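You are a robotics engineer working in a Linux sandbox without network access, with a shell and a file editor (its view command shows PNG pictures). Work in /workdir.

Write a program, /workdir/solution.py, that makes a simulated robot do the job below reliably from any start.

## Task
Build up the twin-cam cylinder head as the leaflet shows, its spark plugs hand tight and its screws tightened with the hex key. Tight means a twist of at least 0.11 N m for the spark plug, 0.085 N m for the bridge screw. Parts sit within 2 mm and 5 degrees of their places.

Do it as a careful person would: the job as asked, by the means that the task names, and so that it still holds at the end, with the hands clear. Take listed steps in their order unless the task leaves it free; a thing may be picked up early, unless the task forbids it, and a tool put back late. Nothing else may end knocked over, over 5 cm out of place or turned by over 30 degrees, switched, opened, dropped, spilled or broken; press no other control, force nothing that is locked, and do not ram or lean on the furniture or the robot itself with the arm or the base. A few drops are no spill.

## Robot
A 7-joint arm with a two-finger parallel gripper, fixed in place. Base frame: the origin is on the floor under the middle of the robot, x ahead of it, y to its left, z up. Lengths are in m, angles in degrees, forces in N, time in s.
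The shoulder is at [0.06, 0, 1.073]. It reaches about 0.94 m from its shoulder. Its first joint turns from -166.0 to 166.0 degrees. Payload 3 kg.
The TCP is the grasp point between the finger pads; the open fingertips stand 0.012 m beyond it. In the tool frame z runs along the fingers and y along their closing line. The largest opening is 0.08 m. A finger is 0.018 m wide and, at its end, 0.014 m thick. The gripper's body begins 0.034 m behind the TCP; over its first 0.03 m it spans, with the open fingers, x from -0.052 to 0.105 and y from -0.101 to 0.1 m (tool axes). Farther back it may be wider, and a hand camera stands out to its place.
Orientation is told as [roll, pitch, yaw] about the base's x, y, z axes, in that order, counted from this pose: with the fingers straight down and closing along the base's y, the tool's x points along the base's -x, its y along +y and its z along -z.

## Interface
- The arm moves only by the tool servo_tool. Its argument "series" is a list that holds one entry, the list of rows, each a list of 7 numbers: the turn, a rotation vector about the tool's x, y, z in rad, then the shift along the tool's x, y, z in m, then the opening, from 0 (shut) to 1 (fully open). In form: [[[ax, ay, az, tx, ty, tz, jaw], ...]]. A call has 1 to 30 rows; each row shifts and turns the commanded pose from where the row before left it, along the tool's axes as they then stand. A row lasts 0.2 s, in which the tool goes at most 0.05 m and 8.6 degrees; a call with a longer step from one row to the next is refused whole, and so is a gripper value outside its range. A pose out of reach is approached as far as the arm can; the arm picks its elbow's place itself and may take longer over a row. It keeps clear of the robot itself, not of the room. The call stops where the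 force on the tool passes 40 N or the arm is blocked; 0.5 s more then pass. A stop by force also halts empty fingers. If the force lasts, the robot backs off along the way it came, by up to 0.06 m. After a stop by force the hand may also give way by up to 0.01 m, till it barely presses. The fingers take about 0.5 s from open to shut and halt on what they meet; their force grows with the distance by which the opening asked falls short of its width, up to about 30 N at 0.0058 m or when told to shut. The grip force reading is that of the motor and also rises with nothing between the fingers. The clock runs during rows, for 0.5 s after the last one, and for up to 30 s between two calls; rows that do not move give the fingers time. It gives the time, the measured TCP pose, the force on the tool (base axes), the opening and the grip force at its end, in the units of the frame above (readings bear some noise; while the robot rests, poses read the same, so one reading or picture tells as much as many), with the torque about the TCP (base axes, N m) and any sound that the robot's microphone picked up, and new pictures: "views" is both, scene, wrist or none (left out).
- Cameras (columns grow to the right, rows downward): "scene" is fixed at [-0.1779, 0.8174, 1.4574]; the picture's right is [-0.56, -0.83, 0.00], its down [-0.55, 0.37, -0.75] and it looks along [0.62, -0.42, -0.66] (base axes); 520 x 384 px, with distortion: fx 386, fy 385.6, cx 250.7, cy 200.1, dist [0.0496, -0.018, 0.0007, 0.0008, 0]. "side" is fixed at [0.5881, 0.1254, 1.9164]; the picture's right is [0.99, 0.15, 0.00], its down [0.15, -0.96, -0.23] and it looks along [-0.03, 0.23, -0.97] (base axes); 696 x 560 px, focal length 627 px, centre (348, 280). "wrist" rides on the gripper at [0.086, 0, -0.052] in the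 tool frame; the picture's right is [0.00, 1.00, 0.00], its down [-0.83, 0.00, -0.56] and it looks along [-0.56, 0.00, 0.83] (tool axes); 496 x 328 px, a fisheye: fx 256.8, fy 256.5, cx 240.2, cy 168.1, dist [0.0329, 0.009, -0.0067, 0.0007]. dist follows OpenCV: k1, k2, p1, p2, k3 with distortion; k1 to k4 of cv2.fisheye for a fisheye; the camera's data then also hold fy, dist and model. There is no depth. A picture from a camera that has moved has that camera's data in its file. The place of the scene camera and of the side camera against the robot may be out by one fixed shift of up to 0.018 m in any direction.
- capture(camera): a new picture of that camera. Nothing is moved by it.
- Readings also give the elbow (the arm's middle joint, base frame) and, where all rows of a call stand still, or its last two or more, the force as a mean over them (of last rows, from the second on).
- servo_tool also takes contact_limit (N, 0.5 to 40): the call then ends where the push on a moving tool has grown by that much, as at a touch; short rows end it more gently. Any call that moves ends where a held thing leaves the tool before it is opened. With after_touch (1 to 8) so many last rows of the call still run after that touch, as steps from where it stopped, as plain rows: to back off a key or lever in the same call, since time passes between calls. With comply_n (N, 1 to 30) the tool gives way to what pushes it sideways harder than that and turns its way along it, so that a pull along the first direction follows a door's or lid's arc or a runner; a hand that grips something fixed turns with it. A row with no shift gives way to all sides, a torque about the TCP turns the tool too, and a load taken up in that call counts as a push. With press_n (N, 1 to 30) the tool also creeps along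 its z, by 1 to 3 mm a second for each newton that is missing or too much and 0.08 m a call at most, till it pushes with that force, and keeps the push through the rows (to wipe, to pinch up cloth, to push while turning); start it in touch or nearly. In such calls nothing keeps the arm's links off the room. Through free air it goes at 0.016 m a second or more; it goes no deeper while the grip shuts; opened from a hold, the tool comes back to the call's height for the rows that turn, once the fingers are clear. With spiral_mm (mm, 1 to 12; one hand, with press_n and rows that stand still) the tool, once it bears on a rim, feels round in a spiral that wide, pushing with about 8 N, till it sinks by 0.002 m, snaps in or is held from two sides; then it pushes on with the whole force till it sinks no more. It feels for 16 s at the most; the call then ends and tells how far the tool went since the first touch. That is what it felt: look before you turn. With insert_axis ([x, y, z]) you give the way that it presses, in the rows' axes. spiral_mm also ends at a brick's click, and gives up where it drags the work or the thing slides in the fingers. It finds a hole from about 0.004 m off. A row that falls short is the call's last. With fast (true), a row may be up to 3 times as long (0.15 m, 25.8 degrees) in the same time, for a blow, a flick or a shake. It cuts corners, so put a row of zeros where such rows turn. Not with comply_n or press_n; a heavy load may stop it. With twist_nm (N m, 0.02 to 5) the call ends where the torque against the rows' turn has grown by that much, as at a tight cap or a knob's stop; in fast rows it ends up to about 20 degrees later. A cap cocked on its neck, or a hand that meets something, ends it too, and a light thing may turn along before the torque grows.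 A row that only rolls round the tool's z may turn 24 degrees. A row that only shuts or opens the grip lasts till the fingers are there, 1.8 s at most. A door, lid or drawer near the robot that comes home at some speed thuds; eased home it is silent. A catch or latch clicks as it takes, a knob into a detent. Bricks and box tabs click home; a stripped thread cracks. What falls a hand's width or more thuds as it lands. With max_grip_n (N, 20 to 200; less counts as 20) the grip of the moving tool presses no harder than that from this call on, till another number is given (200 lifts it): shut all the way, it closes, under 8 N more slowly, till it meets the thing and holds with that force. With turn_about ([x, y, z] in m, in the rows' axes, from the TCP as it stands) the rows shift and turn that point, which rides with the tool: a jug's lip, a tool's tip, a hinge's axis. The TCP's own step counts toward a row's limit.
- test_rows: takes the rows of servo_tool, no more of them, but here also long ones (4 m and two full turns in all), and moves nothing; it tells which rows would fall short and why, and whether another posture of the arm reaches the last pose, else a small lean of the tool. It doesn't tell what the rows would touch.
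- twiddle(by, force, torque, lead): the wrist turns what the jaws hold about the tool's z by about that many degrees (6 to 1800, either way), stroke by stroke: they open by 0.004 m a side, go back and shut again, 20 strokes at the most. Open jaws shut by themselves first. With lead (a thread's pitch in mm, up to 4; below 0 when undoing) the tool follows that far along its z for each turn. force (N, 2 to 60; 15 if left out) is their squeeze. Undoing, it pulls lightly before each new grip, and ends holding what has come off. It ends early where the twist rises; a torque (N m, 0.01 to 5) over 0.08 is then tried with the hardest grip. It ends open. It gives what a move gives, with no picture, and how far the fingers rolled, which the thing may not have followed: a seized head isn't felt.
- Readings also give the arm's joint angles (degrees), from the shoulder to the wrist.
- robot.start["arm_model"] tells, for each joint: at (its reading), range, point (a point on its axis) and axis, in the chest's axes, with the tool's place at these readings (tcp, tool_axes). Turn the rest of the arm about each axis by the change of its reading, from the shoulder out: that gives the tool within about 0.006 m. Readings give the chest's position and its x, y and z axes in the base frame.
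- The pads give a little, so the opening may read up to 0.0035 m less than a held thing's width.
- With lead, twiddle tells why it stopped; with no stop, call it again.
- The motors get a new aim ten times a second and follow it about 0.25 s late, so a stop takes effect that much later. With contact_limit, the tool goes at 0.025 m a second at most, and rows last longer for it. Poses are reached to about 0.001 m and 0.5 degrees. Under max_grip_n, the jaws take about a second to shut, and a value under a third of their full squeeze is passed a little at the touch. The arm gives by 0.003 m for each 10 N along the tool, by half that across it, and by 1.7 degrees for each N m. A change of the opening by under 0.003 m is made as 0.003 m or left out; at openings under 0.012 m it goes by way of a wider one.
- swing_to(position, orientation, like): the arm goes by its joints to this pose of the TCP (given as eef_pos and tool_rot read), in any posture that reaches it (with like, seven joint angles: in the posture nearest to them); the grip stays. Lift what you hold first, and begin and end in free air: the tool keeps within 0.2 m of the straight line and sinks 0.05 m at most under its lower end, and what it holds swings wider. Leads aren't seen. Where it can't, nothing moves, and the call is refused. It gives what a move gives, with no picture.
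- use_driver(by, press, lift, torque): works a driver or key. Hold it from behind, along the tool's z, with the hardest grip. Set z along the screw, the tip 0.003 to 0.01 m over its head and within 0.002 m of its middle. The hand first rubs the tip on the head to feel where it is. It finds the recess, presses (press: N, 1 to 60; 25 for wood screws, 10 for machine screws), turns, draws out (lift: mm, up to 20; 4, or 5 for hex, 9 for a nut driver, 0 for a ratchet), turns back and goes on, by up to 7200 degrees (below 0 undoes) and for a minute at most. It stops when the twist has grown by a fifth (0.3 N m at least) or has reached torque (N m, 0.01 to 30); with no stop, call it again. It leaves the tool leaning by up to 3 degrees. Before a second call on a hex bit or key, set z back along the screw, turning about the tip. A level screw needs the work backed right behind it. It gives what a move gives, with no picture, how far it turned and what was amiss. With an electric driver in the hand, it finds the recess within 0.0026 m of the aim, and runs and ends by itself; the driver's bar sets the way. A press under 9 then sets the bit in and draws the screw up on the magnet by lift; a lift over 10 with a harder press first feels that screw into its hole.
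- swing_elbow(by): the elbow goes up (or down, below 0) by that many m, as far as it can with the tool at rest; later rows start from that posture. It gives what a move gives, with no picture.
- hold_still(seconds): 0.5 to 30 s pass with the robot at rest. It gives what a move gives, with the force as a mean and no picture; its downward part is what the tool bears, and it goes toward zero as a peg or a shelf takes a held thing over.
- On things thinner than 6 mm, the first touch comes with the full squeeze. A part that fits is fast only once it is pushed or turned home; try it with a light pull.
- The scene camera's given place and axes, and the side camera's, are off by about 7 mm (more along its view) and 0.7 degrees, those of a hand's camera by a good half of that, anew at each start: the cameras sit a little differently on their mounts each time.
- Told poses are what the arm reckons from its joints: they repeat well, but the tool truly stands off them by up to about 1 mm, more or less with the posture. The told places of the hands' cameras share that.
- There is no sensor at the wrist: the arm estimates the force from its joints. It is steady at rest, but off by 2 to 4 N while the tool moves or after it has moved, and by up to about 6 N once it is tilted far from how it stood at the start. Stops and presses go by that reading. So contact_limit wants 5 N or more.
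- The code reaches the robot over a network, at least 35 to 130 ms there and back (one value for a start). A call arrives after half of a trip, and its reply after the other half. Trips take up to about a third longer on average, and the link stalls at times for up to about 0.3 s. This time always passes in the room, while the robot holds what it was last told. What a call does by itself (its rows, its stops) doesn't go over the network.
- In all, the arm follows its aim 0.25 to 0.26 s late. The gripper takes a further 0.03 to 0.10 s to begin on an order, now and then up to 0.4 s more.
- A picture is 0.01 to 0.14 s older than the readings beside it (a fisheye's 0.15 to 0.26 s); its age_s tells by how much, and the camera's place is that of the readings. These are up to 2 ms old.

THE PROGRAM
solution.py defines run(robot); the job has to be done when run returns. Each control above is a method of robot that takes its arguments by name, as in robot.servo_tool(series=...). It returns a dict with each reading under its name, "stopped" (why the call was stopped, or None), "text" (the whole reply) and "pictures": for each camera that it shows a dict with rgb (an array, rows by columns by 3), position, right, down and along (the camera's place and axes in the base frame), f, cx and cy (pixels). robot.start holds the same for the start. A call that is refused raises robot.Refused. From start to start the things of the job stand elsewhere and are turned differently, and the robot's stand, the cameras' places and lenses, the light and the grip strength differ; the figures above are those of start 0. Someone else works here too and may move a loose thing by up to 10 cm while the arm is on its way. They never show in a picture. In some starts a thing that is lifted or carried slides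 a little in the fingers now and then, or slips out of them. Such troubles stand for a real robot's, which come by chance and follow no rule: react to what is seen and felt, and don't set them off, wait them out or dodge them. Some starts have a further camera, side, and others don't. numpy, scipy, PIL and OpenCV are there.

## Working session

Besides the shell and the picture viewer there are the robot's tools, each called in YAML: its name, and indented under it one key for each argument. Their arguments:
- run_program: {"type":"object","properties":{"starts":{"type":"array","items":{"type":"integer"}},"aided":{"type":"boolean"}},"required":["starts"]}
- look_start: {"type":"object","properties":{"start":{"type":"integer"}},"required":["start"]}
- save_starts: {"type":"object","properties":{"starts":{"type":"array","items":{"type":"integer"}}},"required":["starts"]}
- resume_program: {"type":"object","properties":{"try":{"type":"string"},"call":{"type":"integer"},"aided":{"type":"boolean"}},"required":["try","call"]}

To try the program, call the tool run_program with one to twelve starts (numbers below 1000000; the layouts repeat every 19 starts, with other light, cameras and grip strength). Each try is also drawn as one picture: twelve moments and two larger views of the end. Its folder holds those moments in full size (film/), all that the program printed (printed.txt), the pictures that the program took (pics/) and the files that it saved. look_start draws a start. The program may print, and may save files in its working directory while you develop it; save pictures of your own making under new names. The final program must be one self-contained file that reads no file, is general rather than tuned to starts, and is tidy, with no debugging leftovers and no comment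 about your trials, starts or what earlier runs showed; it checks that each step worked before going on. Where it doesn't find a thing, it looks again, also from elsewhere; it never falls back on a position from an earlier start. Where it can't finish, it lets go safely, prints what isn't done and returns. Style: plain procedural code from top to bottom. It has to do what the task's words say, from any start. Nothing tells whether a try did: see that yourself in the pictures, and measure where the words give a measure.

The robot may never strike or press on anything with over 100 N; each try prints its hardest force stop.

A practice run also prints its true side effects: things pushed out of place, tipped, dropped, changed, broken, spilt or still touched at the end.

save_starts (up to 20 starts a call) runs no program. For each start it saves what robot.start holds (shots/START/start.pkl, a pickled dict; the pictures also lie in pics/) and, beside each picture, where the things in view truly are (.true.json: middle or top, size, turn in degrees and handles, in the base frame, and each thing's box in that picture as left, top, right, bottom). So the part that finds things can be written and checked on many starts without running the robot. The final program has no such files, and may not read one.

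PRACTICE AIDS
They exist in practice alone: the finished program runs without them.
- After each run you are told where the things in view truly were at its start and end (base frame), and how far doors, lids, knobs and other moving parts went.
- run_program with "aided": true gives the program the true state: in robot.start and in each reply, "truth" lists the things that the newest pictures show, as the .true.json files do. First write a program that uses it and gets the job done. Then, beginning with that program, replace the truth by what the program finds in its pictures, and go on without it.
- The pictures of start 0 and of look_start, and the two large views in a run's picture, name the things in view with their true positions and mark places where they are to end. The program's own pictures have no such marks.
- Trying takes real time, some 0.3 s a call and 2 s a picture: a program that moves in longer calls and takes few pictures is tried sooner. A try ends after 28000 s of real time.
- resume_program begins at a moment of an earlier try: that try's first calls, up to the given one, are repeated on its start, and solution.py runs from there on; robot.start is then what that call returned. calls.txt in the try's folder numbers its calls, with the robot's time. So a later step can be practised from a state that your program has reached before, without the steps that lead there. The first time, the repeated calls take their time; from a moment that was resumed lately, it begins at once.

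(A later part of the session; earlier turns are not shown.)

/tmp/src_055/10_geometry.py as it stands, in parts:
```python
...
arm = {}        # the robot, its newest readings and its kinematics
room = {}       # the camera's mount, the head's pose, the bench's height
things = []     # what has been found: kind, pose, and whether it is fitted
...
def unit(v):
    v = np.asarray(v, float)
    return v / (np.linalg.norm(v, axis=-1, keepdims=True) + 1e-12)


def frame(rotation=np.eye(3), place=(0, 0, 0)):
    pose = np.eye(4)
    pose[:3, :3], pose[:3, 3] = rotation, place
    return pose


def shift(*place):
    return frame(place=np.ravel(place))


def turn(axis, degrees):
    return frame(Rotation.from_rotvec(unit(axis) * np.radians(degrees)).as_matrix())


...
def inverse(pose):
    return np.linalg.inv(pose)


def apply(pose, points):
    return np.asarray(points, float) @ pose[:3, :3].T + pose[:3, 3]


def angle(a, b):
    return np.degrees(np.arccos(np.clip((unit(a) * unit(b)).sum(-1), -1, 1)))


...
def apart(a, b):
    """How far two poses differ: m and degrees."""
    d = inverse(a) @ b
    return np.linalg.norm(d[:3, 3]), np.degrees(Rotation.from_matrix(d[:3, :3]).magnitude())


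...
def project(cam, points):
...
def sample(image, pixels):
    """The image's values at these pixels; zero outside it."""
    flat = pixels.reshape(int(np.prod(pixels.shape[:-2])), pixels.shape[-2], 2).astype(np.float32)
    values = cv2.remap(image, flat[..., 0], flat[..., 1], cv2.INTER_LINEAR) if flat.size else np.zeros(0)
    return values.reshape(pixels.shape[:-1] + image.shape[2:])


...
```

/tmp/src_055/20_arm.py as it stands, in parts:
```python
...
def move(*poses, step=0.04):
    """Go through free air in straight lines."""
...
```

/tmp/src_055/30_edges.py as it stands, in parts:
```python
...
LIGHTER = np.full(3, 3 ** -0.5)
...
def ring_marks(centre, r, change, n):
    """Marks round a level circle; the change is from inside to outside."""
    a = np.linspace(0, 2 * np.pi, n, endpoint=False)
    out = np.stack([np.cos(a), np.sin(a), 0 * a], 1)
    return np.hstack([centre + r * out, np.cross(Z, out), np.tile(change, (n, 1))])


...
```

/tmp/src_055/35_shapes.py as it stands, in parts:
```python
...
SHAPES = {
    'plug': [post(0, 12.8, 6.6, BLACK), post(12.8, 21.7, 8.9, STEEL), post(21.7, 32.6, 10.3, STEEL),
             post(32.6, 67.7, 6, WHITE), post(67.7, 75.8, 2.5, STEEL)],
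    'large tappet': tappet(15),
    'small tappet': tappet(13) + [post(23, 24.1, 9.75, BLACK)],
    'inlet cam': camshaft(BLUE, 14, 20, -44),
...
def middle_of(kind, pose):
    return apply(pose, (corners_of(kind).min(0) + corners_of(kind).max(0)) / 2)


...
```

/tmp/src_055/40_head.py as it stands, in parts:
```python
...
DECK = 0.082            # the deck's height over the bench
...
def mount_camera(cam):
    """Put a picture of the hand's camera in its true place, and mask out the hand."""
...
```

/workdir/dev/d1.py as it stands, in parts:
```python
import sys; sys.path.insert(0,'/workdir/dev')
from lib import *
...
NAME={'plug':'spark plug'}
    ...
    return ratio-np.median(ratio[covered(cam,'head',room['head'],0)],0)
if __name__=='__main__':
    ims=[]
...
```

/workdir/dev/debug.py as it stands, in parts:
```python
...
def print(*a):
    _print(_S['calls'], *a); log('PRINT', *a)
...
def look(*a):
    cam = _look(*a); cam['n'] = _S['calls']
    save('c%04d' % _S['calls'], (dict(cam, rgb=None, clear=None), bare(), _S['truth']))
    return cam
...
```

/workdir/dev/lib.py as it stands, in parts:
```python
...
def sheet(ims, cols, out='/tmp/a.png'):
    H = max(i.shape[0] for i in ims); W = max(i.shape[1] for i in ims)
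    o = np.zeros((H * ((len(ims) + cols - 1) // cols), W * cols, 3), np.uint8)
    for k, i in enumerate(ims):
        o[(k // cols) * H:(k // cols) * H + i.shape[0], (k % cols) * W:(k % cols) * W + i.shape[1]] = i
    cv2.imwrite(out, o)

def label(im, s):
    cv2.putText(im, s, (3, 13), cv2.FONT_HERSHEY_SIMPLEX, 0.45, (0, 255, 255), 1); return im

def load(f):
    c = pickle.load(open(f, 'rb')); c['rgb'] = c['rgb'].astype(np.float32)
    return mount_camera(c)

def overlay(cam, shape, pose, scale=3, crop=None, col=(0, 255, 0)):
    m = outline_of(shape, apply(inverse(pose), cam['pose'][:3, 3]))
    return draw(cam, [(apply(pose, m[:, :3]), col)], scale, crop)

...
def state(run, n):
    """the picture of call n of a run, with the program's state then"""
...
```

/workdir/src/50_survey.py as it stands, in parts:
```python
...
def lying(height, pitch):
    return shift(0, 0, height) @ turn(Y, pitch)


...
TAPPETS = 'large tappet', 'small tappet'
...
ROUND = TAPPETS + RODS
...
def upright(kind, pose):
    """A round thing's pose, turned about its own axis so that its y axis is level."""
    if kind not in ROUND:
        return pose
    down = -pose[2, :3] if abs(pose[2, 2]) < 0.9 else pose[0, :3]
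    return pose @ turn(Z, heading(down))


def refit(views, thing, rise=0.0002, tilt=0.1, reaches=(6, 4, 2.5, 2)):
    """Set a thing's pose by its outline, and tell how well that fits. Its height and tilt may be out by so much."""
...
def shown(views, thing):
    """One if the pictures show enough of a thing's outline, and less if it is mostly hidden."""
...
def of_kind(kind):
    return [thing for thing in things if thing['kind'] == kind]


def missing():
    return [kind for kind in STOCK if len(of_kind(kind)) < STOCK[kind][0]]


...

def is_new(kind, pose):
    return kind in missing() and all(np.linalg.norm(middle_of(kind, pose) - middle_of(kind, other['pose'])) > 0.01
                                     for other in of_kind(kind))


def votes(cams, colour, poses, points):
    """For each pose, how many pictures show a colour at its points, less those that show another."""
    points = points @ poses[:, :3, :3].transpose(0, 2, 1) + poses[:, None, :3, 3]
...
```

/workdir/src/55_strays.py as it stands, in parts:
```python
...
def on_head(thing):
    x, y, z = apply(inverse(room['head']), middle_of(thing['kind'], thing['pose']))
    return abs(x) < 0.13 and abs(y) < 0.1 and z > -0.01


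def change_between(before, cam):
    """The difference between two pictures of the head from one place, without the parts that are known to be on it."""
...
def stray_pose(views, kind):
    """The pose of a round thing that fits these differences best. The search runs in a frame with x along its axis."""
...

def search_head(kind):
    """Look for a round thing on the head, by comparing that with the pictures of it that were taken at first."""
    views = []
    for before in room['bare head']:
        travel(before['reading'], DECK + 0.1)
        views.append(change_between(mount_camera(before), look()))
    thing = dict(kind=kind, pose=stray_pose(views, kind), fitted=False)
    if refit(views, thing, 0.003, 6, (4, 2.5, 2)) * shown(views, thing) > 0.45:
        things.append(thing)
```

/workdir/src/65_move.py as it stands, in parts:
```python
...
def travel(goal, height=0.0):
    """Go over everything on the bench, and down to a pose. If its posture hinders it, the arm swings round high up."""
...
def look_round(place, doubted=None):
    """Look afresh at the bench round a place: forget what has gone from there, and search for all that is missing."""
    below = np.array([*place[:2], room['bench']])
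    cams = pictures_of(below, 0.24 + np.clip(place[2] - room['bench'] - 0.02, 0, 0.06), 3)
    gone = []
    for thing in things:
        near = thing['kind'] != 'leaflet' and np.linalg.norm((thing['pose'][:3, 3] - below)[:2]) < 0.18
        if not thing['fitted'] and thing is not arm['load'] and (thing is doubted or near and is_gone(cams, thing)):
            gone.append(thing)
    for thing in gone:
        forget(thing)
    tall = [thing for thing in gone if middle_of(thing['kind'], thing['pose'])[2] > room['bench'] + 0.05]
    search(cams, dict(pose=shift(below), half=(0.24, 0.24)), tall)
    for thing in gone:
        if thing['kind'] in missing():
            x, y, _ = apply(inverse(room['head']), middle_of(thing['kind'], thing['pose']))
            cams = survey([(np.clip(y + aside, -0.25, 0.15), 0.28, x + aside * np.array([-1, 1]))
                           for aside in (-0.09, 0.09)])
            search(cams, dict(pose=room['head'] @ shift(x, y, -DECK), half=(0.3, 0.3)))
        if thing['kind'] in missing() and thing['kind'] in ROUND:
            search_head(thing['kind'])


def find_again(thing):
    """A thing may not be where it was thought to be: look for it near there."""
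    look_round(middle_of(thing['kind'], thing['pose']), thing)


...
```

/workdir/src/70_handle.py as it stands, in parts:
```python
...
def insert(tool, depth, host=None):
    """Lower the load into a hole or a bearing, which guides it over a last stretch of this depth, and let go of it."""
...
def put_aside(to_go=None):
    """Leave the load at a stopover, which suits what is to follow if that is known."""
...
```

```bash
cd /workdir; grep -n -A14 "^def state" dev/lib.py; grep -n -B1 -A8 "^def tappet" src/35_shapes.py; sed -n 86,89p src/35_shapes.py; sed -n 570,590p runs/057_start260/log.txt | cut -c1-170;  sed -n 670,676p runs/057_start260/log.txt | cut -c1-170; ls runs/057_start260 | head -40 | tr '\n' ' '; cat src/45_find_head.py | sed -n 25,50p; sed -n 332,375p src/70_handle.py
```

```text
72:def state(run, n):
73-    """the picture of call n of a run, with the program's state then"""
74-    d = glob.glob('/workdir/runs/%s*' % run)[0] if run[-1] != '/' else '/workdir/runs/' + run[:-1]
75-    cam, (a, r, t), truth = pickle.load(open(d + '/c%04d.pkl' % n, 'rb'))
76-    arm.update(a); arm.setdefault('blocked',[]); room.clear(); room.update(r); things[:] = t
77-    f = sorted(glob.glob(d + '/pics/*_wrist.png'), key=lambda s: int(s.split('/')[-1].split('_')[0]))
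78-    cs = sorted(glob.glob(d + '/c[0-9]*.pkl')); f = [f[cs.index(d + '/c%04d.pkl' % n) - len(cs)]]
79-    cam['rgb'] = cv2.imread(f[0])[:, :, ::-1].astype(np.float32); cam['truth'] = truth
80-    return mount_camera(cam)
57-
58:def tappet(r):
59-    return [post(0, 24, r, MIRROR), post(11, 13.3, r + 0.03, BLACK)]
60-
61-
62-def bridge():
63-    """A bar on three feet, with the half-round bearings between them."""
64-    feet = [[(-72, 0), (-54.3, 0), (-52, 7), (-72, 7)], [(-72, 7), (-52, 7), (-47, 11), (-72, 11)],
65-            [(-31.7, 0), (0, 0), (0, 7), (-34, 7)], [(-34, 7), (0, 7), (0, 11), (-39, 11)]]
66-    return ([box((-9, -72, 11), (9, 72, 18), MIRROR)]
    'plug': [post(0, 12.8, 6.6, BLACK), post(12.8, 21.7, 8.9, STEEL), post(21.7, 32.6, 10.3, STEEL),
             post(32.6, 67.7, 6, WHITE), post(67.7, 75.8, 2.5, STEEL)],
    'large tappet': tappet(15),
    'small tappet': tappet(13) + [post(23, 24.1, 9.75, BLACK)],
 424  1267            refit -> 0 small tappet<-298.7 -47.3 -69.0|0.04 -1.00 0.00> [cam420 cam422 cam418] TRUE-me [ 101.6 -140.8   -0.4] tilt 0 me 90.0
 424  1267          search -> None missing ['small tappet']
 424  1267          search_head small tappet
 434  1297            refit -> 0.74 small tappet<0.3 2.7 24.5|-0.02 0.00 -1.00> [cam426 cam428 cam430 cam432] TRUE-me [0.3 0.4 0.2] tilt 0 me 178.6
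 434  1297    fetch small tappet <-24.5 -43.0 -10.6|0.00 0.00 1.00>
 434  1297      best_pick -> {cost=inf} 
 434  1297      best_pick -> {cost=inf} 
 434  1297      plan_drag -> {cost=inf} 
 434  1297      rake small tappet ..
 434  1297        plan_stroke -> {gain=0.07958 thing=small tappet<-196.4 -200.2 -81.8|0.00 0.00 1.00> tools=[<-224.4 -183.3 19.3|0.14 -0.31 -0.94> <-189.1 -147.9 19.3|0.1
 434  1297        plan_stroke -> {gain=0.09515 thing=small tappet<-357.0 105.3 -81.9|-0.00 0.00 1.00> tools=[<-373.5 95.8 24.6|0.00 0.00 -1.00> <-331.9 119.8 24.6|0.00 0.
 434  1297        plan_stroke -> {gain=1.652 thing=small tappet<0.3 2.7 24.5|-0.02 0.00 -1.00> tools=[<-0.0 -16.3 106.6|0.00 0.00 -1.00> <-0.0 29.7 106.6|0.00 0.00 -1.00>
 434  1297        fetch key <-0.0 0.0 260.0|0.00 0.00 1.00> [0 1] [True False False False]
 434  1297          best_pick -> {cost=0.0574 thing=key<393.3 -25.1 31.3|0.00 0.01 1.00> number=0 tool=<393.3 -25.0 34.3|-0.00 -0.01 -1.00> way=[0. 0. 1.]} 
 434  1297          approach key<393.3 -25.1 31.3|0.00 0.01 1.00> <393.3 -25.0 34.3|-0.00 -0.01 -1.00> 0.0235 [0. 0. 1.]
 436  1329            refit -> 0.7075 key<394.4 -24.9 31.3|0.00 0.01 1.00> [cam436] 
 439  1334            lower -> 6.126e-05 <393.9 -25.1 34.3|-0.00 -0.01 -1.00> off [-0.5  0.2  0.1] F [-0.6  1.3  1. ]
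 439  1334          approach -> True 
 440  1336          grasp -> None grip(use 0 w 16) n0 open 16.4
 441  1337        fetch -> <-0.0 0.0 263.0|0.00 0.00 -1.00> 
 443  1345        gauge -> 0.0005417 cam443  held-nominal [ 1.1  0.  -0.4]
 462  1412              refit -> 0.3131 small tappet<-177.5 -189.9 -82.0|0.00 -0.00 1.00> [cam458 cam456] TRUE-me [-19.1 -10.3   0.6] tilt 0 me 0.0
 462  1412            search -> None missing ['small tappet']
 462  1412            search_head small tappet
 463  1424              * servo_tool <3.8 0.8 106.4|0.00 0.00 -1.00> F [-0.8  1.6  0.6] stopped in row 17: force passed its limit at 42 N (the readings are from after the
 465  1426              * swing_to <4.6 1.5 258.1|0.00 0.00 -1.00> F [ 0.5  2.4 -1.2] 
 467  1429    PRINT Trying again: the arm did not get there: None
 467  1429    recover
all.txt c0002.pkl c0004.pkl c0006.pkl c0008.pkl c0010.pkl c0012.pkl c0015.pkl c0017.pkl c0019.pkl c0021.pkl c0023.pkl c0025.pkl c0027.pkl c0029.pkl c0031.pkl c0033.pkl c0035.pkl c0037.pkl c0039.pkl c0042.pkl c0044.pkl c0046.pkl c0048.pkl c0050.pkl c0052.pkl c0054.pkl c0057.pkl c0069.pkl c0071.pkl c0073.pkl c0075.pkl c0077.pkl c0079.pkl c0081.pkl c0083.pkl c0085.pkl c0087.pkl c0089.pkl c0091.pkl     for yaw in (0, 45, 90, 135, -45, -90, -135):
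        travel(viewpoint(apply(turn(Z, yaw), (0.65, 0, room['bench'])), 0.45, 0, -10), 0.3)
        yield look()


def measure_head(cam):
    """Take pictures from all round the head, and fix its pose and the camera's mount by them."""
    cams, middle = [cam], room['head'][:3, 3]
    for spin in (-100, -30, 45, 120, 195):
        travel(posture(middle + 0.1 * Z, spin), DECK + 0.1)
        cams.append(look())
    for leans in ((25, 15), (-25, -15, -5)):
        views = [viewpoint(middle, 0.2, 0, lean) for lean in leans]
        travel(views[solve_joints(views)[1].argmax()], DECK + 0.1)
        cams.append(look())
    learn_wood(cams)
    room['bare head'] = cams[1:6]
    return calibrate(cams)


def find_head():
    bench, mount = room['bench'], room['mount']
    for guess in map(spot_green_plate, glances()):
        if guess is not None:
            travel(viewpoint(guess, 0.32, 0, -10), 0.21)
            cam = look()
    check_grip()
    return True


def fetch(kind, goal, uses=(FIT,), wanted=True):
    """Get a loose thing into a grip that suits a goal, with stopovers if need be. Gives the tool's pose there."""
    for _ in range(20):
        if arm['load'] and arm['load']['kind'] != kind:
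            put_aside()
        strays = [thing for thing in loose(kind) if on_head(thing)][:1]
        to_go, ends = grip_costs(kind, goal, uses, surroundings(strays[0] if strays else None), wanted)
        if np.isinf(to_go.min()):
            raise Trouble('the hand does not get to the place of the %s' % kind)
        if arm['load']:
            if np.isfinite(to_go[arm['number']]):
                return ends[arm['number']]
            put_aside(to_go)
            continue
        candidates = strays or loose(kind)
        plan = best_pick([thing for thing in candidates
                          if kind in CAMS or not strays and (kind not in RODS or lies_flat(thing))], to_go)
        if plan['cost'] >= to_go.min() + 7:
            via, stops = by_stopovers(candidates[0], to_go)
            detour = best_pick(candidates, via)
            if detour['cost'] < plan['cost']:
                if pick_up(detour):
                    stop_over(stops[detour['number']])
                continue
            if np.isinf(plan['cost']):
                dislodge(candidates, np.minimum(via, to_go) - to_go.min())
                continue
        if pick_up(plan):
            return ends[plan['number']]
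    raise Trouble('no %s could be taken' % kind)
```

```bash
cd /workdir; grep -n -E "loose\(|look_round\(|find_again\(" src/*; grep -n -A42 "^def rake" src/75_drag.py; grep -n -A22 "^def put_aside" src/70_handle.py; grep -n -A26 "^def dislodge" src/75_drag.py; grep -n -A50 "^def recover" src/80_job.py
```

```text
src/65_move.py:99:def look_round(place, doubted=None):
src/65_move.py:122:def find_again(thing):
src/65_move.py:124:    look_round(middle_of(thing['kind'], thing['pose']), thing)
src/65_move.py:127:def loose(kind):
src/70_handle.py:48:        find_again(thing)
src/70_handle.py:60:        look_round(tool[:3, 3])
src/70_handle.py:76:        find_again(thing)
src/70_handle.py:144:    find_again(thing)
src/70_handle.py:172:            find_again(host)
src/70_handle.py:199:        find_again(thing)
src/70_handle.py:341:        strays = [thing for thing in loose(kind) if on_head(thing)][:1]
src/70_handle.py:350:        candidates = strays or loose(kind)
src/75_drag.py:58:    find_again(thing)
src/75_drag.py:135:    kind, maps, best = thing['kind'], surroundings(loose('key')[0]), dict(gain=0.003)
src/75_drag.py:181:    plans = [plan_stroke(thing, prospects(thing, to_go), held) for thing in loose(kind)]
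src/75_drag.py:191:        for thing in loose(kind):
src/75_drag.py:192:            find_again(thing)
src/75_drag.py:211:        find_again(thing)
src/75_drag.py:212:        if best_pick(loose(kind), to_go)['cost'] < 18:
src/80_job.py:25:        find_again(thing)
src/80_job.py:72:        find_again(thing)
src/80_job.py:163:            find_again(thing)
src/80_job.py:237:        stand = loose('stand')[0]['pose']
src/80_job.py:249:        things.append(dict(kind='key', pose=loose('stand')[0]['pose'] @ shift(HOSTS['stand'][0][0]), fitted=False))
src/80_job.py:251:    room['key yaw'] = heading(loose('key')[0]['pose'][:3, 0])
185:def rake(kind, to_go):
186-    """Push a thing out with the key's tip, stroke by stroke, till the fingers can take it."""
187-    for grip in GRIPS['key'][:8:2]:
188-        if 'thing' in best_stroke(kind, to_go, inverse(grip['pose'])):
189-            break
190-    else:
191-        for thing in loose(kind):
192-            find_again(thing)
193-        raise Trouble('the %s lies where neither the hand nor the key gets at it' % kind)
194-    aloft = fetch('key', room['head'] @ shift(0, 0, 0.26), (FIT, CARRY), [other is grip for other in GRIPS['key']])
195-    for _ in range(15):
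196-        gauge_key(aloft)
197-        plan = best_stroke(kind, to_go, arm['held'])
198-        if 'thing' not in plan or apart(arm['held'], inverse(grip['pose']))[1] > 8:
199-            break
200-        (start, end), thing, back = plan['tools'], plan['thing'], shift(0.03 * (plan['tools'][0] @ arm['held'])[:3, 2])
201-        arm['aim'] = start
202-        travel(back @ start)
203-        make_room(start)
204-        if lower(start) < 0.003:
205-            send(rows_along([end], 0.002), contact_limit=15)
206-            thing['pose'] = plan['step'] @ thing['pose']
207-        else:
208-            arm['blocked'].append(start)
209-        arm['failed'].append(start)
210-        move(back @ arm['pose'])
211-        find_again(thing)
212-        if best_pick(loose(kind), to_go)['cost'] < 18:
213-            break
214-    put_aside()
215-
216-
217-def dislodge(candidates, to_go):
218-    plan = min((plan_drag(thing, to_go) for thing in candidates), key=lambda plan: plan['cost'])
219-    if np.isfinite(plan['cost']):
220-        drag(plan)
221-    elif candidates[0]['kind'] == 'key':
222-        raise Lost('the key lies where the hand cannot get at it')
223-    else:
224-        rake(candidates[0]['kind'], to_go)
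292:def put_aside(to_go=None):
293-    """Leave the load at a stopover, which suits what is to follow if that is known."""
294-    thing = arm['load']
295-    costs, tools = by_stopovers(thing, np.zeros(len(GRIPS[thing['kind']])) if to_go is None else to_go)
296-    if np.isinf(costs[arm['number']]):
297-        raise Trouble('there is no room to put the %s down' % thing['kind'])
298-    stop_over(tools[arm['number']])
299-
300-
301-def outward(thing):
302-    """The slope on which the hand leans away from the nearest side of the head."""
303-    x, y, _ = apply(inverse(room['head']), middle_of(thing['kind'], thing['pose']))
304-    return (0.8 * np.sign(x), 0) if abs(x) - 0.02 > abs(y) else (0, 0.8 * np.sign(y))
305-
306-
307-def best_pick(candidates, to_go):
308-    """The cheapest way to take one of these things, given what each grip costs from there on."""
309-    best = dict(cost=np.inf)
310-    for aslant in (False, True):
311-        for thing in candidates:
312-            slope = outward(thing) if aslant else (0, 0)
313-            way, maps = room['head'][:3, :3] @ (*slope, 1), surroundings(thing, slope)
314-            costs, tools = grip_costs(thing['kind'], thing['pose'], (FIT, CARRY), maps, np.isfinite(to_go))
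217:def dislodge(candidates, to_go):
218-    plan = min((plan_drag(thing, to_go) for thing in candidates), key=lambda plan: plan['cost'])
219-    if np.isfinite(plan['cost']):
220-        drag(plan)
221-    elif candidates[0]['kind'] == 'key':
222-        raise Lost('the key lies where the hand cannot get at it')
223-    else:
224-        rake(candidates[0]['kind'], to_go)
17:def recover():
18-    """After a mishap: look for what has been dropped, or put down what is held so that it is taken anew."""
19-    arm['failed'].append(arm['aim'])
20-    thing = arm['load']
21-    if has_slipped():
22-        pose = arm['pose'] @ arm['held']
23-        thing['pose'], arm['load'] = shift(0, 0, room['bench'] - middle_of(thing['kind'], pose)[2]) @ pose, None
24-        set_jaws(arm['grip']['opening'])
25-        find_again(thing)
26-    elif thing and thing['kind'] != 'key':
27-        put_aside()
28-
29-
30-def persist(step, *arguments):
31-    """Take a step, anew after each mishap. Pictures that show nothing to go by raise a ValueError or an IndexError."""
32-    for tries in range(10):
33-        try:
34-            if tries:
35-                recover()
36-            return step(*arguments)
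37-        except (Trouble, ValueError, IndexError) as trouble:
38-            print('Trying again:', trouble)
39-    raise Lost('a step failed again and again')
40-
41-
42-def is_seated(thing, seat, views):
43-    """Whether a thing's pose, as these pictures gave it, is that of its seat.
44-
45-    Of a screw only the head shows, and a camshaft may be rolled.
46-    """
47-    kind, points = thing['kind'], corners_of(thing['kind'])
48-    if kind == 'screw' or kind in CAMS:
49-        points = [0.028 * Z] if kind == 'screw' else [-0.1 * X, 0.1 * X]
50-    elif angle(seat[:3, 2], thing['pose'][:3, 2]) > 5.5:
51-        return False
52-    return all(seeming_shift(view, points, upright(kind, seat), thing['pose']) < 0.002 for view in views)
53-
54-
55-def sits(thing, seat):
56-    """Whether a picture shows a thing in its seat."""
57-    thing['pose'], cam = upright(thing['kind'], seat), look()
58-    return refit([cam], thing, 0.001, 1) > 0.4 and is_seated(thing, seat, [cam])
59-
60-
61-def second_look(thing, seat, cams=None):
62-    """The same from several sides. If the thing is not in its seat, this finds where it is."""
63-    cams, tries = cams or pictures_of(middle_of(thing['kind'], seat), 0.2, 3), []
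64-    for height in (0, 0.005, 0.01):
65-        thing['pose'] = upright(thing['kind'], shift(0, 0, height) @ seat)
66-        refit(cams, thing, 0.003, 5, (9, 6, 4))
67-        if thing['kind'] in CAMS:
```

```bash
cd /workdir; sed -n 1,62p src/65_move.py; grep -n -A75 "^def install" src/80_job.py
```

```text
# ---------------------------------------------------------------- getting about

def hand_points():
    """Points on the hand and on what it holds, in the tool's frame."""
    load = [apply(arm['held'], surface_of(arm['load']['kind']))] if arm['load'] else []
    return np.vstack([fingers(arm['opening']), PALM] + load)


def raised(poses, joints, levels):
    """Poses that the arm reaches with these joint angles, at higher levels; drawn in where those are out of reach."""
    steps = np.maximum(0, levels - poses[:, 2, 3])[:, None] * Z
    wrists = chain(joints)[2][:, 5] - SHOULDER + steps
    steps[:, :2] = -1.1 * unit(wrists[:, :2]) * np.maximum(0, np.linalg.norm(wrists, axis=1) - STRETCH)[:, None]
    return np.array([shift(step) @ pose for step, pose in zip(steps, poses)])


def route(goal, height):
    """Poses along the arm's own easy way to a goal, at least this high over the bench, and clear of all things."""
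    joints = np.linspace(solve_joints([arm['pose']], [arm['joints']])[0][0], solve_joints([goal])[0][0], 150)
    fine = chain(joints)[0]
    fine[0], fine[-1] = arm['pose'], goal
    level = np.maximum(fine[:, 2, 3], room['bench'] + height)
    if things:
        ground, to_map = relief(0.02)
        terrain = np.maximum(ground, 0.015), to_map
        clear = np.minimum(headroom(terrain, fine, hand_points()), arm_headroom(terrain, joints) - 0.025)
        level = maximum_filter1d(np.maximum(level, fine[:, 2, 3] + 0.02 - clear), 15)
    fine = raised(fine, joints, np.minimum(np.maximum.accumulate(level), np.maximum.accumulate(level[::-1])[::-1]))
    poses = [fine[0]]
    for pose in fine:
        off, askew = apart(poses[-1], pose)
        if off > 0.03 or askew > 6.3:
            poses.append(pose)
    return poses + [fine[-1]]


def travel(goal, height=0.0):
    """Go over everything on the bench, and down to a pose. If its posture hinders it, the arm swings round high up."""
    try:
        move(*route(goal, height), goal)
    except Trouble:
        check_grip()
        high = raised(np.array([arm['pose'], goal]), np.array([arm['joints'], *solve_joints([goal])[0]]),
                      room['bench'] + 0.34)
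        send(rows_along(high[:1]))
        angles = Rotation.from_matrix((high[1] @ DOWN)[:3, :3]).as_euler('xyz', degrees=True)
        call('swing_to', position=high[1][:3, 3].tolist(), orientation=angles.tolist(),
             like=solve_joints(high[1:])[0][0].tolist())
        move(high[1], goal)
    check_grip()


def make_room(goal):
    """Raise the elbow if the arm, the way it stands, would come too near something at a goal just below."""
    for needed in (0.02, 0.004):
        if arm_headroom(relief(0.008), solve_joints([goal], [arm['joints']])[0])[0] > needed:
            return
        call('swing_elbow', by=0.2)
    raise Trouble('there is no room for the arm')

176:def install(kind, seat, drop, depth):
177-    """Fit a part of this kind, anew if it does not come to sit as it should."""
178-    # A plug rests on its thread at first; the other parts drop into their seats.
179-    rest, fall = (shift(0, 0, drop) @ seat, 0) if kind == 'plug' else (seat, drop)
180-    for _ in range(4):
181-        thing = persist(place, kind, rest, fall, depth)
182-        if persist(confirm, thing, rest):
183-            break
184-    else:
185-        raise Lost('the %s does not come to sit in its place' % kind)
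186-    if kind == 'plug':
187-        thing['tight'] = any(persist(tighten_plug, thing, seat) for _ in range(2))
188-    forget(thing)
189-    things.append(dict(thing, pose=seat, fitted=True))
190-    arm.update(failed=[], blocked=[])
191-
192-
193-def hold_key(screw):
194-    """Get the key into the hand so that it sits straight there."""
195-    for _ in range(3):
196-        fetch('key', room['head'] @ shift(0, -SCREW_Y, 0.18))
197-        gauge_key(posture(apply(screw['pose'], 0.168 * Z), 90))
198-        off, askew = apart(arm['held'], inverse(arm['grip']['pose']))
199-        if off < 0.007 and askew < 3.5 and arm['held'][2, 3] < inverse(arm['grip']['pose'])[2, 3] + 0.0025:
200-            return
201-        put_aside()
202-    raise Trouble('the key does not sit straight in the fingers')
203-
204-
205-def tighten_screw(screw, spin):
206-    """Drive a screw home with the key; tells whether it has come tight, with the tip where it belongs."""
207-    hold_key(screw)
208-    top, tip = apply(screw['pose'], 0.0306 * Z), apply(arm['held'], TIP)
209-    tools = [posture(top + 0.0065 * Z, spin, lean) @ shift(-tip) for lean in np.arange(0, 5, 0.25)]
210-    stretches = np.linalg.norm(chain(solve_joints(tools)[0])[2][:, 5] - SHOULDER, axis=1)
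211-    tool = arm['aim'] = tools[np.argmin(np.maximum(stretches, STRETCH))]       # it leans no more than reach calls for
212-    travel(shift(0, 0, 0.01) @ tool)
213-    settle(tool)
214-    for _ in range(8):
215-        stopped = call('use_driver', by=3600, press=10, lift=5, torque=0.25)['stopped']
216-        if stopped or has_slipped() or arm['pose'][2, 3] > tool[2, 3]:      # or the key creeps out of the grip
217-            break
218-        if angle(arm['pose'][:3, 2], tool[:3, 2]) > 1.5:
219-            pivot = apply(arm['pose'], tip)
220-            send(rows_along([shift(pivot) @ swing(arm['pose'][:3, 2], tool[:3, 2]) @ shift(-pivot) @ arm['pose']]))
221-    end = arm['pose']       # on its way out the key is rocked about its shaft, so that it does not stick
222-    send(rows_along([end @ turn(Z, -0.5 - 2 * (n % 2)) @ shift(0, 0, -0.0012 * n) for n in range(1, 16)]))
223-    check_grip()
224-    miss = apply(end, tip) - (top - DRIVEN * Z)
225-    return 'twist' in (stopped or '') and np.linalg.norm(miss[:2]) < 0.0045 and -0.005 < miss[2] < 0.003
226-
227-
228-def key_is_home():
229-    return any(key is not arm['load']
230-               and np.linalg.norm(key['pose'][:3, 3] - apply(stand['pose'], HOSTS['stand'][0][0])) < 0.008
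231-               and abs(key['pose'][:3, 0] @ turn(Z, room['key yaw'])[:3, 0]) > 0.9
232-               for key in of_kind('key') for stand in of_kind('stand'))
233-
234-
235-def return_key():
236-    if not key_is_home():
237-        stand = loose('stand')[0]['pose']
238-        stow(fetch('key', shift(apply(stand, HOSTS['stand'][0][0])) @ turn(Z, room['key yaw']), (FIT, CARRY)))
239-    if not key_is_home():
240-        raise Trouble('the key does not stand as it did')
241-
242-
243-def prepare():
244-    persist(find_head)
245-    persist(take_stock, FIRST_ROWS)
246-    if missing():
247-        persist(take_stock, SECOND_ROWS)
248-    if 'key' in missing():      # look from close by where it belongs
249-        things.append(dict(kind='key', pose=loose('stand')[0]['pose'] @ shift(HOSTS['stand'][0][0]), fitted=False))
250-        persist(find_again, things[-1])
251-    room['key yaw'] = heading(loose('key')[0]['pose'][:3, 0])
```

```bash
cd /workdir; grep -n -A9 "'head':" src/35_shapes.py; cat > dev/d3.py <<'E'
import sys; sys.path.insert(0,'/workdir/dev')
from d1 import *
import time
def cases57(run):
    L=open('/workdir/runs/'+run+'log.txt').read().split('\n')
    ns=sorted(int(f[-8:-4]) for f in glob.glob('/workdir/runs/'+run+'c0*.pkl'))
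    for l in L:
        if 'search_head' in l:
            n=int(l.split()[0]); kind=l.split('search_head ')[1].strip()
            s=[m for m in ns if m>n][:5]
            if len(s)<5: continue
            old=[state(run,m) for m in ns[1:6]]; new=[state(run,m) for m in s]
            old=[mount_camera(c) for c in old]
            if max(apart(a['pose'],b['pose'])[0] for a,b in zip(old,new))>0.005: continue
            ts=[t for c in new for t in c['truth'] if t['name']==NAME.get(kind,kind) and t['centre'][2]>0.8
                and not any(np.linalg.norm(middle_of(kind,o['pose'])-t['centre'])<0.006 for o in of_kind(kind))]
            yield kind,old,new,ts[0] if ts else None
if __name__=='__main__':
  out=[]
  for run in sys.argv[2:]:
    for kind,old,new,t in (cases if run[:3]=='056' else cases57)(run+'/'):
        if kind!='small tappet': continue
        views=[change_between(a,b) for a,b in zip(old,new)]
        p=stray_pose(views,kind)
        out.append((run,kind,views,new,t,p,dict(room,**{'bare head':None}),list(things),dict(arm)))
        print(run,kind,t and t['tilt'],flush=True)
  pickle.dump(out,open(sys.argv[1],'wb'))
E
cd dev; export OMP_NUM_THREADS=1 OPENBLAS_NUM_THREADS=1
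(timeout 560 python3 d3.py /tmp/s56.pkl 056_start{260,261,262,264,265,267} & timeout 560 python3 d3.py /tmp/s57.pkl 057_start{260,261,262,266,267}; wait)
```

```text
105:    'head': cylinder_head(),
106-}
107-TIP = -0.102 * Z        # the key's tip, in its own frame
108-
109-
110-def corners_of(kind):
111-    return np.vstack([part['corners'] for part in SHAPES[kind]])
112-
113-
114-def size_of(kind):
056_start260 small tappet 0
057_start260 small tappet 0
056_start261 small tappet 90
057_start261 small tappet 0
057_start261 small tappet 0
056_start262 small tappet 0
057_start261 small tappet 0
056_start264 small tappet 0
057_start261 small tappet 0
056_start265 small tappet 91
057_start262 small tappet 0
056_start267 small tappet 0
057_start262 small tappet 0
057_start266 small tappet 0
057_start266 small tappet 180
057_start267 small tappet 0
057_start267 small tappet 90
057_start267 small tappet 90
```

```bash
cd /workdir; grep -n -A14 "^def cylinder_head" src/35_shapes.py; cat > dev/d4.py <<'E'
import sys; sys.path.insert(0,'/workdir/dev')
from d1 import *
ims=[]
for f in ('/tmp/s56.pkl','/tmp/s57.pkl'):
  for run,kind,views,new,t,p,r,th,a in pickle.load(open(f,'rb')):
    room.clear(); room.update(r); things[:]=th; arm.update(a)
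    m=middle_of(kind,np.eye(4))
    one=dict(kind=kind,pose=p,fitted=False); refit(views,one,0.003,6,(4,2.5,2)); p=one['pose']
    res=[]
    for way in (frame(p[:3,:3]),np.eye(4)):
        for flip in (0,180):
            o=dict(kind=kind,pose=shift(middle_of(kind,p))@way@turn(Y,flip)@shift(-m),fitted=False)
            s=refit(views,o,0.003,6,(4,2.5,2))*shown(views,o)
            s2=refit(new,dict(o),0.001,1,(2.5,2))
            res.append((s,s2,o['pose']))
    print(run,'true tilt',t['tilt'],' | '.join('%.2f %.2f t%3d e%.1f'%(s,s2,angle(q[:3,2],Z),1000*np.linalg.norm(middle_of(kind,q)-t['centre'])) for s,s2,q in res),flush=True)
    q=max(res,key=lambda x:x[0])[2]
    for i in (1,3): ims.append(label(overlay(new[i],SHAPES[kind],q,2,(160,160)),run[-3:]+' %d'%t['tilt']))
sheet(ims,10,'/tmp/a.png')
E
cd dev; export OMP_NUM_THREADS=1 OPENBLAS_NUM_THREADS=1; python3 d4.py
```

```text
71:def cylinder_head():
72-    """The casting on its green plate, with bolts, dowels, bearing walls, port flanges and studs."""
73-    parts = [box((-121, -96, -82), (121, 96, -73), GREEN), box((-94, -67, -73), (94, 67, -16), STEEL),
74-             box((-97.5, -72, -16), (97.5, 72, 0), STEEL)]
75-    for a, b in product((-1, 1), (-1, 1)):
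76-        parts += [post(-73, -66, 6.5, STEEL, (109 * a, 84 * b)), post(22, 31, 3.5, STEEL, (88 * a, 19 * b)),
77-                  box((79 * a, 0, 0), (97.5 * a, 72 * b, 22.5), STEEL),
78-                  box((8 * a, 66 * b, -59), (76 * a, 77 * b, -21), STEEL),
79-                  box((11 * a, 77 * b, -43), (17 * a, 88 * b, -37), STEEL),
80-                  box((67 * a, 77 * b, -43), (73 * a, 88 * b, -37), STEEL)]
81-    return parts
82-
83-
84-OCTAGON = np.array([(y * a, z * b) for y, z in ((8.2, 6), (4.6, 9.7)) for a in (-1, 1) for b in (-1, 1)])
85-SHAPES = {
056_start260 true tilt 0 0.81 0.77 t  0 e0.6 | 0.80 0.75 t179 e0.7 | 0.82 0.77 t  0 e0.6 | 0.80 0.75 t179 e0.7
056_start261 true tilt 90 0.25 0.15 t108 e7.6 | 0.23 0.14 t 71 e7.9 | 0.16 0.17 t  6 e9.0 | 0.18 0.13 t171 e10.0
056_start262 true tilt 0 0.77 0.78 t  1 e1.0 | 0.72 0.74 t178 e0.9 | 0.76 0.77 t  1 e1.0 | 0.72 0.74 t178 e0.9
056_start264 true tilt 0 0.28 0.26 t 39 e12.7 | 0.34 0.35 t143 e13.1 | 0.22 0.21 t  7 e11.7 | 0.27 0.35 t171 e10.6
056_start265 true tilt 91 0.63 0.61 t 88 e0.6 | 0.64 0.66 t 90 e0.6 | 0.30 0.28 t  3 e1.2 | 0.33 0.30 t176 e1.1
056_start267 true tilt 0 0.69 0.68 t  1 e0.6 | 0.61 0.61 t178 e0.6 | 0.69 0.69 t  0 e0.6 | 0.61 0.60 t178 e0.6
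057_start260 true tilt 0 0.74 0.76 t178 e0.6 | 0.77 0.80 t  0 e0.7 | 0.76 0.80 t  0 e0.6 | 0.73 0.76 t178 e0.6
057_start261 true tilt 0 0.72 0.67 t  0 e1.0 | 0.67 0.62 t178 e0.9 | 0.73 0.67 t  0 e1.0 | 0.70 0.61 t178 e0.9
057_start261 true tilt 0 0.72 0.62 t  2 e0.6 | 0.52 0.53 t167 e2.1 | 0.72 0.63 t  1 e0.7 | 0.65 0.54 t178 e0.9
057_start261 true tilt 0 0.74 0.64 t  2 e0.7 | 0.52 0.53 t166 e2.1 | 0.72 0.63 t  1 e0.7 | 0.65 0.59 t177 e1.2
057_start261 true tilt 0 0.61 0.50 t161 e2.9 | 0.58 0.57 t 10 e1.4 | 0.72 0.64 t  1 e0.8 | 0.68 0.59 t177 e1.1
057_start262 true tilt 0 0.44 0.42 t147 e1.1 | 0.36 0.36 t 35 e1.2 | 0.74 0.75 t  0 e0.5 | 0.67 0.68 t178 e0.4
057_start262 true tilt 0 0.73 0.72 t  0 e0.3 | 0.69 0.70 t178 e0.3 | 0.73 0.72 t  0 e0.3 | 0.69 0.70 t178 e0.2
057_start266 true tilt 0 0.24 0.23 t  6 e10.5 | 0.23 0.23 t173 e10.1 | 0.24 0.22 t  5 e10.3 | 0.24 0.23 t173 e10.2
057_start266 true tilt 180 0.54 0.50 t  1 e0.6 | 0.67 0.66 t177 e0.7 | 0.55 0.50 t  1 e0.6 | 0.67 0.66 t177 e0.7
057_start267 true tilt 0 0.69 0.67 t  0 e0.3 | 0.62 0.60 t179 e0.3 | 0.69 0.67 t  0 e0.3 | 0.62 0.61 t179 e0.3
057_start267 true tilt 90 0.67 0.70 t 89 e0.5 | 0.59 0.62 t 89 e0.5 | 0.27 0.23 t  4 e0.6 | 0.29 0.26 t175 e0.5
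057_start267 true tilt 90 0.25 0.25 t151 e8.5 | 0.20 0.18 t 25 e8.5 | 0.15 0.14 t  5 e9.5 | 0.15 0.20 t171 e8.8
```

View /tmp/a.png

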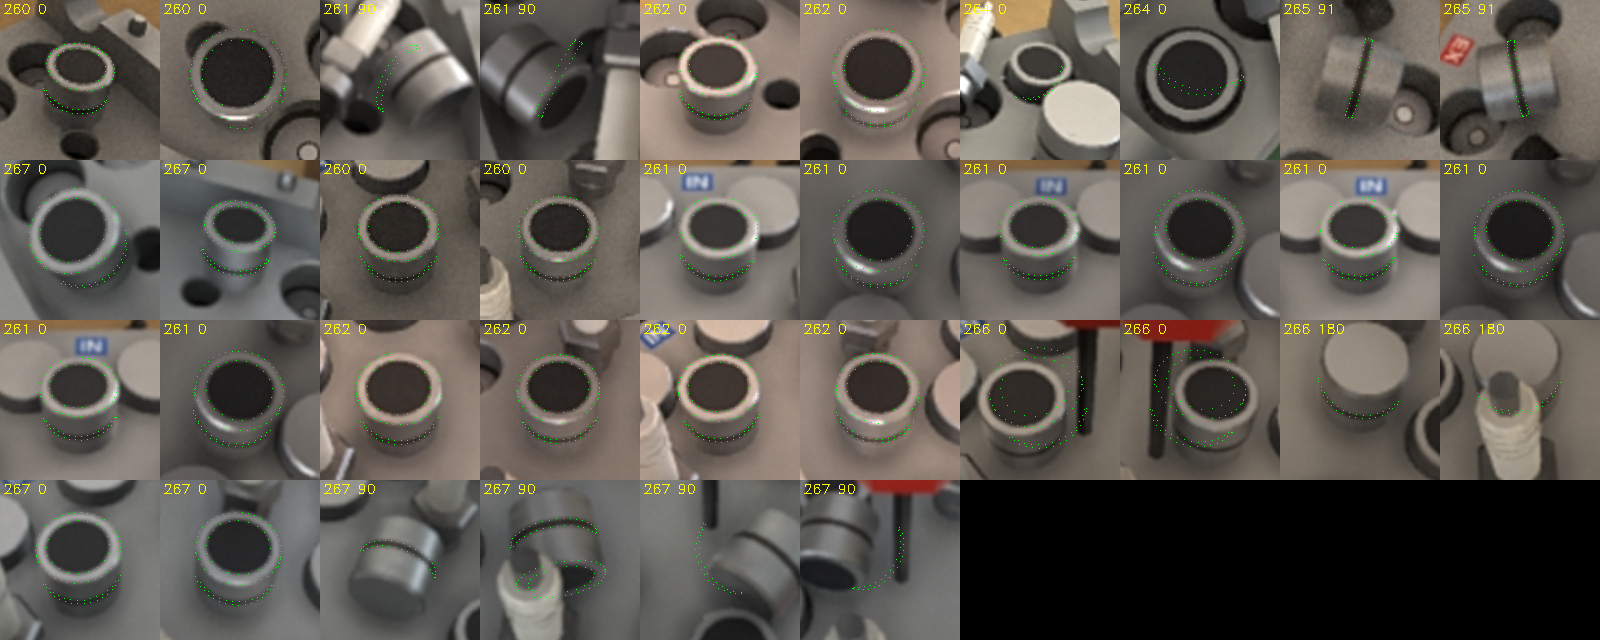

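```bash
cd /workdir; grep -n -A8 "^def ring_marks" src/*; python3 - <<'E'
import re
def sub(f,a,b):
    s=open(f).read(); assert s.count(a)==1,(f,a,s.count(a)); open(f,'w').write(s.replace(a,b))
f='src/55_strays.py'
s=open(f).read()
s=s[:s.index('def search_head')]+'''def right_way_round(cams, pose):
    """A small tappet's pose, turned end for end if need be: its upper end has a dark middle."""
    rings, agreement = [ring_marks(np.zeros(3), r, LIGHTER, 12)[:, :3] for r in (0.0115, 0.005)], 0
    for cam in cams:
        facing = unit(apply(inverse(pose), cam['pose'][:3, 3]))[2]
        end = pose @ shift(0, 0, 0.024 * (facing > 0))
        rim, middle = (np.median(sample(cam['rgb'], project(cam, apply(end, ring[None])))) for ring in rings)
        agreement += facing if middle < 0.7 * rim else -facing
    return pose if agreement > 0 else pose @ lying(0.024, 180)


def find_stray(cams, kind):
    """The likeliest thing of a round kind on the head, and how well its outline fits."""
    views = [change_between(mount_camera(before), cam) for before, cam in zip(room['bare head'], cams)]
    poses = [stray_pose(views, kind)]
    if kind in TAPPETS:
        poses += [shift(middle_of(kind, poses[0]) - 0.012 * Z)]
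        poses += [pose @ lying(0.024, 180) for pose in poses if kind == 'small tappet']
    tries = [dict(kind=kind, pose=pose, fitted=False) for pose in poses]
    shares = [refit(views, thing, 0.003, 6, (4, 4, 2.5, 2)) * shown(views, thing) for thing in tries]
    thing = tries[np.argmax(shares)]
    if kind == 'small tappet':
        thing['pose'] = upright(kind, right_way_round(cams, thing['pose']))
    return thing, max(shares)


def search_head(kind):
    """Look for a round thing on the head, by comparing that with the pictures of it that were taken at first."""
    cams = []
    for before in room['bare head']:
        travel(before['reading'], DECK + 0.1)
        cams.append(look())
    thing, share = find_stray(cams, kind)
    if share > 0.45:
        things.append(thing)
'''
open(f,'w').write(s)
sub('src/65_move.py',"if thing['kind'] in missing() and thing['kind'] in ROUND:","if thing['kind'] in missing() and thing['kind'] in ROUND and not arm['load']:")
sub('src/75_drag.py',"""        move(back @ arm['pose'])
        find_again(thing)
""","""        move(back @ arm['pose'])
        if on_head(thing):      # there it is looked for with an empty hand
            put_aside()
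            return find_again(thing)
        find_again(thing)
""")
sub('src/50_survey.py','''def is_new(kind, pose):
    return kind in missing() and all(np.linalg.norm(middle_of(kind, pose) - middle_of(kind, other['pose'])) > 0.01
                                     for other in of_kind(kind))
''','''def is_new(kind, pose):
    """Whether a thing of this kind is missing and could lie there: not inside the head, nor where another one does."""
    middle = middle_of(kind, pose)
    x, y, z = apply(inverse(room['head']), middle)
    return (kind in missing() and (abs(x) > 0.094 or abs(y) > 0.067 or z > -0.02)
            and all(np.linalg.norm(middle - middle_of(kind, other['pose'])) > 0.01 for other in of_kind(kind)))
''')
E
cat > dev/d5.py <<'E'
import sys; sys.path.insert(0,'/workdir/dev')
from d3 import *
ims=[]
for run in sys.argv[2:]:
    for kind,old,new,t in (cases if run[:3]=='056' else cases57)(run+'/'):
        if arm['load']: continue
        room['bare head']=old; t0=time.time()
        th,s=find_stray(new,kind); p=th['pose']
        print(run,kind,'share %.2f'%s,'NONE' if t is None else 'err %.1f tilt %d/%d'%(1000*np.linalg.norm(middle_of(kind,p)-t['centre']),angle(p[:3,2],Z),t['tilt']),'%.0fs'%(time.time()-t0),flush=True)
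        if kind=='small tappet' and abs(p[2,2])<0.5:
            for i in range(5): ims.append(label(overlay(new[i],SHAPES[kind],p,2,(160,160)),run[-3:]))
sheet(ims,5,sys.argv[1])
E
cd dev; export OMP_NUM_THREADS=1 OPENBLAS_NUM_THREADS=1
(timeout 560 python3 d5.py /tmp/a.png 056_start{260,261,262,264,265,267} > /tmp/o56 2>&1 & timeout 560 python3 d5.py /tmp/b.png 057_start{260,261,262,266,267} > /tmp/o57 2>&1; wait); cat /tmp/o56 /tmp/o57; python3 -c "
import cv2,numpy as np
cv2.imwrite('/tmp/a.png',np.vstack([cv2.imread('/tmp/a.png'),cv2.imread('/tmp/b.png')]))"
```

```text
src/30_edges.py:17:def ring_marks(centre, r, change, n):
src/30_edges.py-18-    """Marks round a level circle; the change is from inside to outside."""
src/30_edges.py-19-    a = np.linspace(0, 2 * np.pi, n, endpoint=False)
src/30_edges.py-20-    out = np.stack([np.cos(a), np.sin(a), 0 * a], 1)
src/30_edges.py-21-    return np.hstack([centre + r * out, np.cross(Z, out), np.tile(change, (n, 1))])
src/30_edges.py-22-
src/30_edges.py-23-
src/30_edges.py-24-def rectangle_marks(centre, half_x, half_y, change, step):
src/30_edges.py-25-    """Marks round a level rectangle; the change is from inside to outside."""
056_start260 plug share 0.20 NONE 6s
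056_start260 large tappet share 0.74 err 0.6 tilt 89/89 7s
056_start260 small tappet share 0.82 err 0.7 tilt 0/0 8s
056_start260 large tappet share 0.61 err 0.3 tilt 2/0 7s
056_start260 plug share 0.12 NONE 6s
056_start261 plug share 0.70 err 0.9 tilt 0/0 6s
056_start261 large tappet share 0.58 err 1.0 tilt 1/0 7s
056_start261 small tappet share 0.22 err 8.0 tilt 109/90 8s
056_start261 large tappet share 0.65 err 0.8 tilt 2/0 7s
056_start261 plug share 0.83 err 0.7 tilt 90/91 6s
056_start262 plug share 0.88 err 0.4 tilt 90/90 6s
056_start262 large tappet share 0.62 err 1.1 tilt 1/0 7s
056_start262 small tappet share 0.76 err 1.0 tilt 1/0 8s
056_start262 large tappet share 0.55 err 1.1 tilt 3/0 7s
056_start262 plug share 0.80 err 0.8 tilt 47/47 6s
056_start264 plug share 0.75 err 1.4 tilt 0/0 6s
056_start264 large tappet share 0.30 err 44.5 tilt 0/0 7s
056_start264 small tappet share 0.33 err 9.7 tilt 11/0 8s
056_start264 large tappet share 0.57 err 0.7 tilt 2/0 7s
056_start264 plug share 0.81 err 1.1 tilt 0/0 6s
056_start265 plug share 0.89 err 0.8 tilt 90/90 6s
056_start265 large tappet share 0.71 err 0.8 tilt 1/0 7s
056_start265 small tappet share 0.67 err 0.5 tilt 90/91 8s
056_start265 large tappet share 0.35 err 52.6 tilt 70/116 8s
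056_start265 plug share 0.80 err 0.2 tilt 89/90 6s
056_start267 plug share 0.83 err 0.8 tilt 90/91 6s
056_start267 large tappet share 0.41 err 1.0 tilt 1/0 8s
056_start267 small tappet share 0.69 err 0.6 tilt 1/0 8s
056_start267 large tappet share 0.58 err 0.4 tilt 1/0 7s
056_start267 plug share 0.15 NONE 6s
057_start260 plug share 0.90 err 0.9 tilt 89/90 6s
057_start260 large tappet share 0.71 err 0.9 tilt 1/0 7s
057_start260 large tappet share 0.76 err 0.5 tilt 0/0 7s
057_start260 small tappet share 0.77 err 0.6 tilt 0/0 8s
057_start261 plug share 0.84 err 0.9 tilt 89/90 6s
057_start261 plug share 0.86 err 0.4 tilt 89/90 6s
057_start261 large tappet share 0.59 err 0.8 tilt 0/0 7s
057_start261 large tappet share 0.56 err 0.8 tilt 0/0 7s
057_start261 large tappet share 0.69 err 0.8 tilt 1/0 8s
057_start261 small tappet share 0.76 err 0.8 tilt 3/0 9s
057_start261 small tappet share 0.73 err 0.7 tilt 1/0 8s
057_start261 small tappet share 0.73 err 0.9 tilt 1/0 8s
057_start261 small tappet share 0.71 err 0.8 tilt 1/0 8s
057_start262 plug share 0.89 err 0.6 tilt 89/90 6s
057_start262 plug share 0.81 err 1.2 tilt 0/0 6s
057_start262 large tappet share 0.72 err 1.3 tilt 1/0 7s
057_start262 large tappet share 0.67 err 0.9 tilt 1/0 8s
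057_start262 small tappet share 0.74 err 0.4 tilt 0/0 8s
057_start262 small tappet share 0.73 err 0.2 tilt 1/0 9s
057_start266 plug share 0.74 err 1.6 tilt 0/0 6s
057_start266 plug share 0.85 err 1.3 tilt 90/91 6s
057_start266 large tappet share 0.69 err 1.0 tilt 1/0 7s
057_start266 large tappet share 0.71 err 1.0 tilt 65/66 8s
057_start266 small tappet share 0.68 err 0.7 tilt 178/180 8s
057_start267 plug share 0.86 err 0.2 tilt 90/91 6s
057_start267 large tappet share 0.59 err 1.0 tilt 1/0 8s
057_start267 large tappet share 0.63 err 0.5 tilt 1/0 8s
057_start267 small tappet share 0.69 err 0.3 tilt 0/0 9s
057_start267 small tappet share 0.65 err 0.5 tilt 89/90 8s
```

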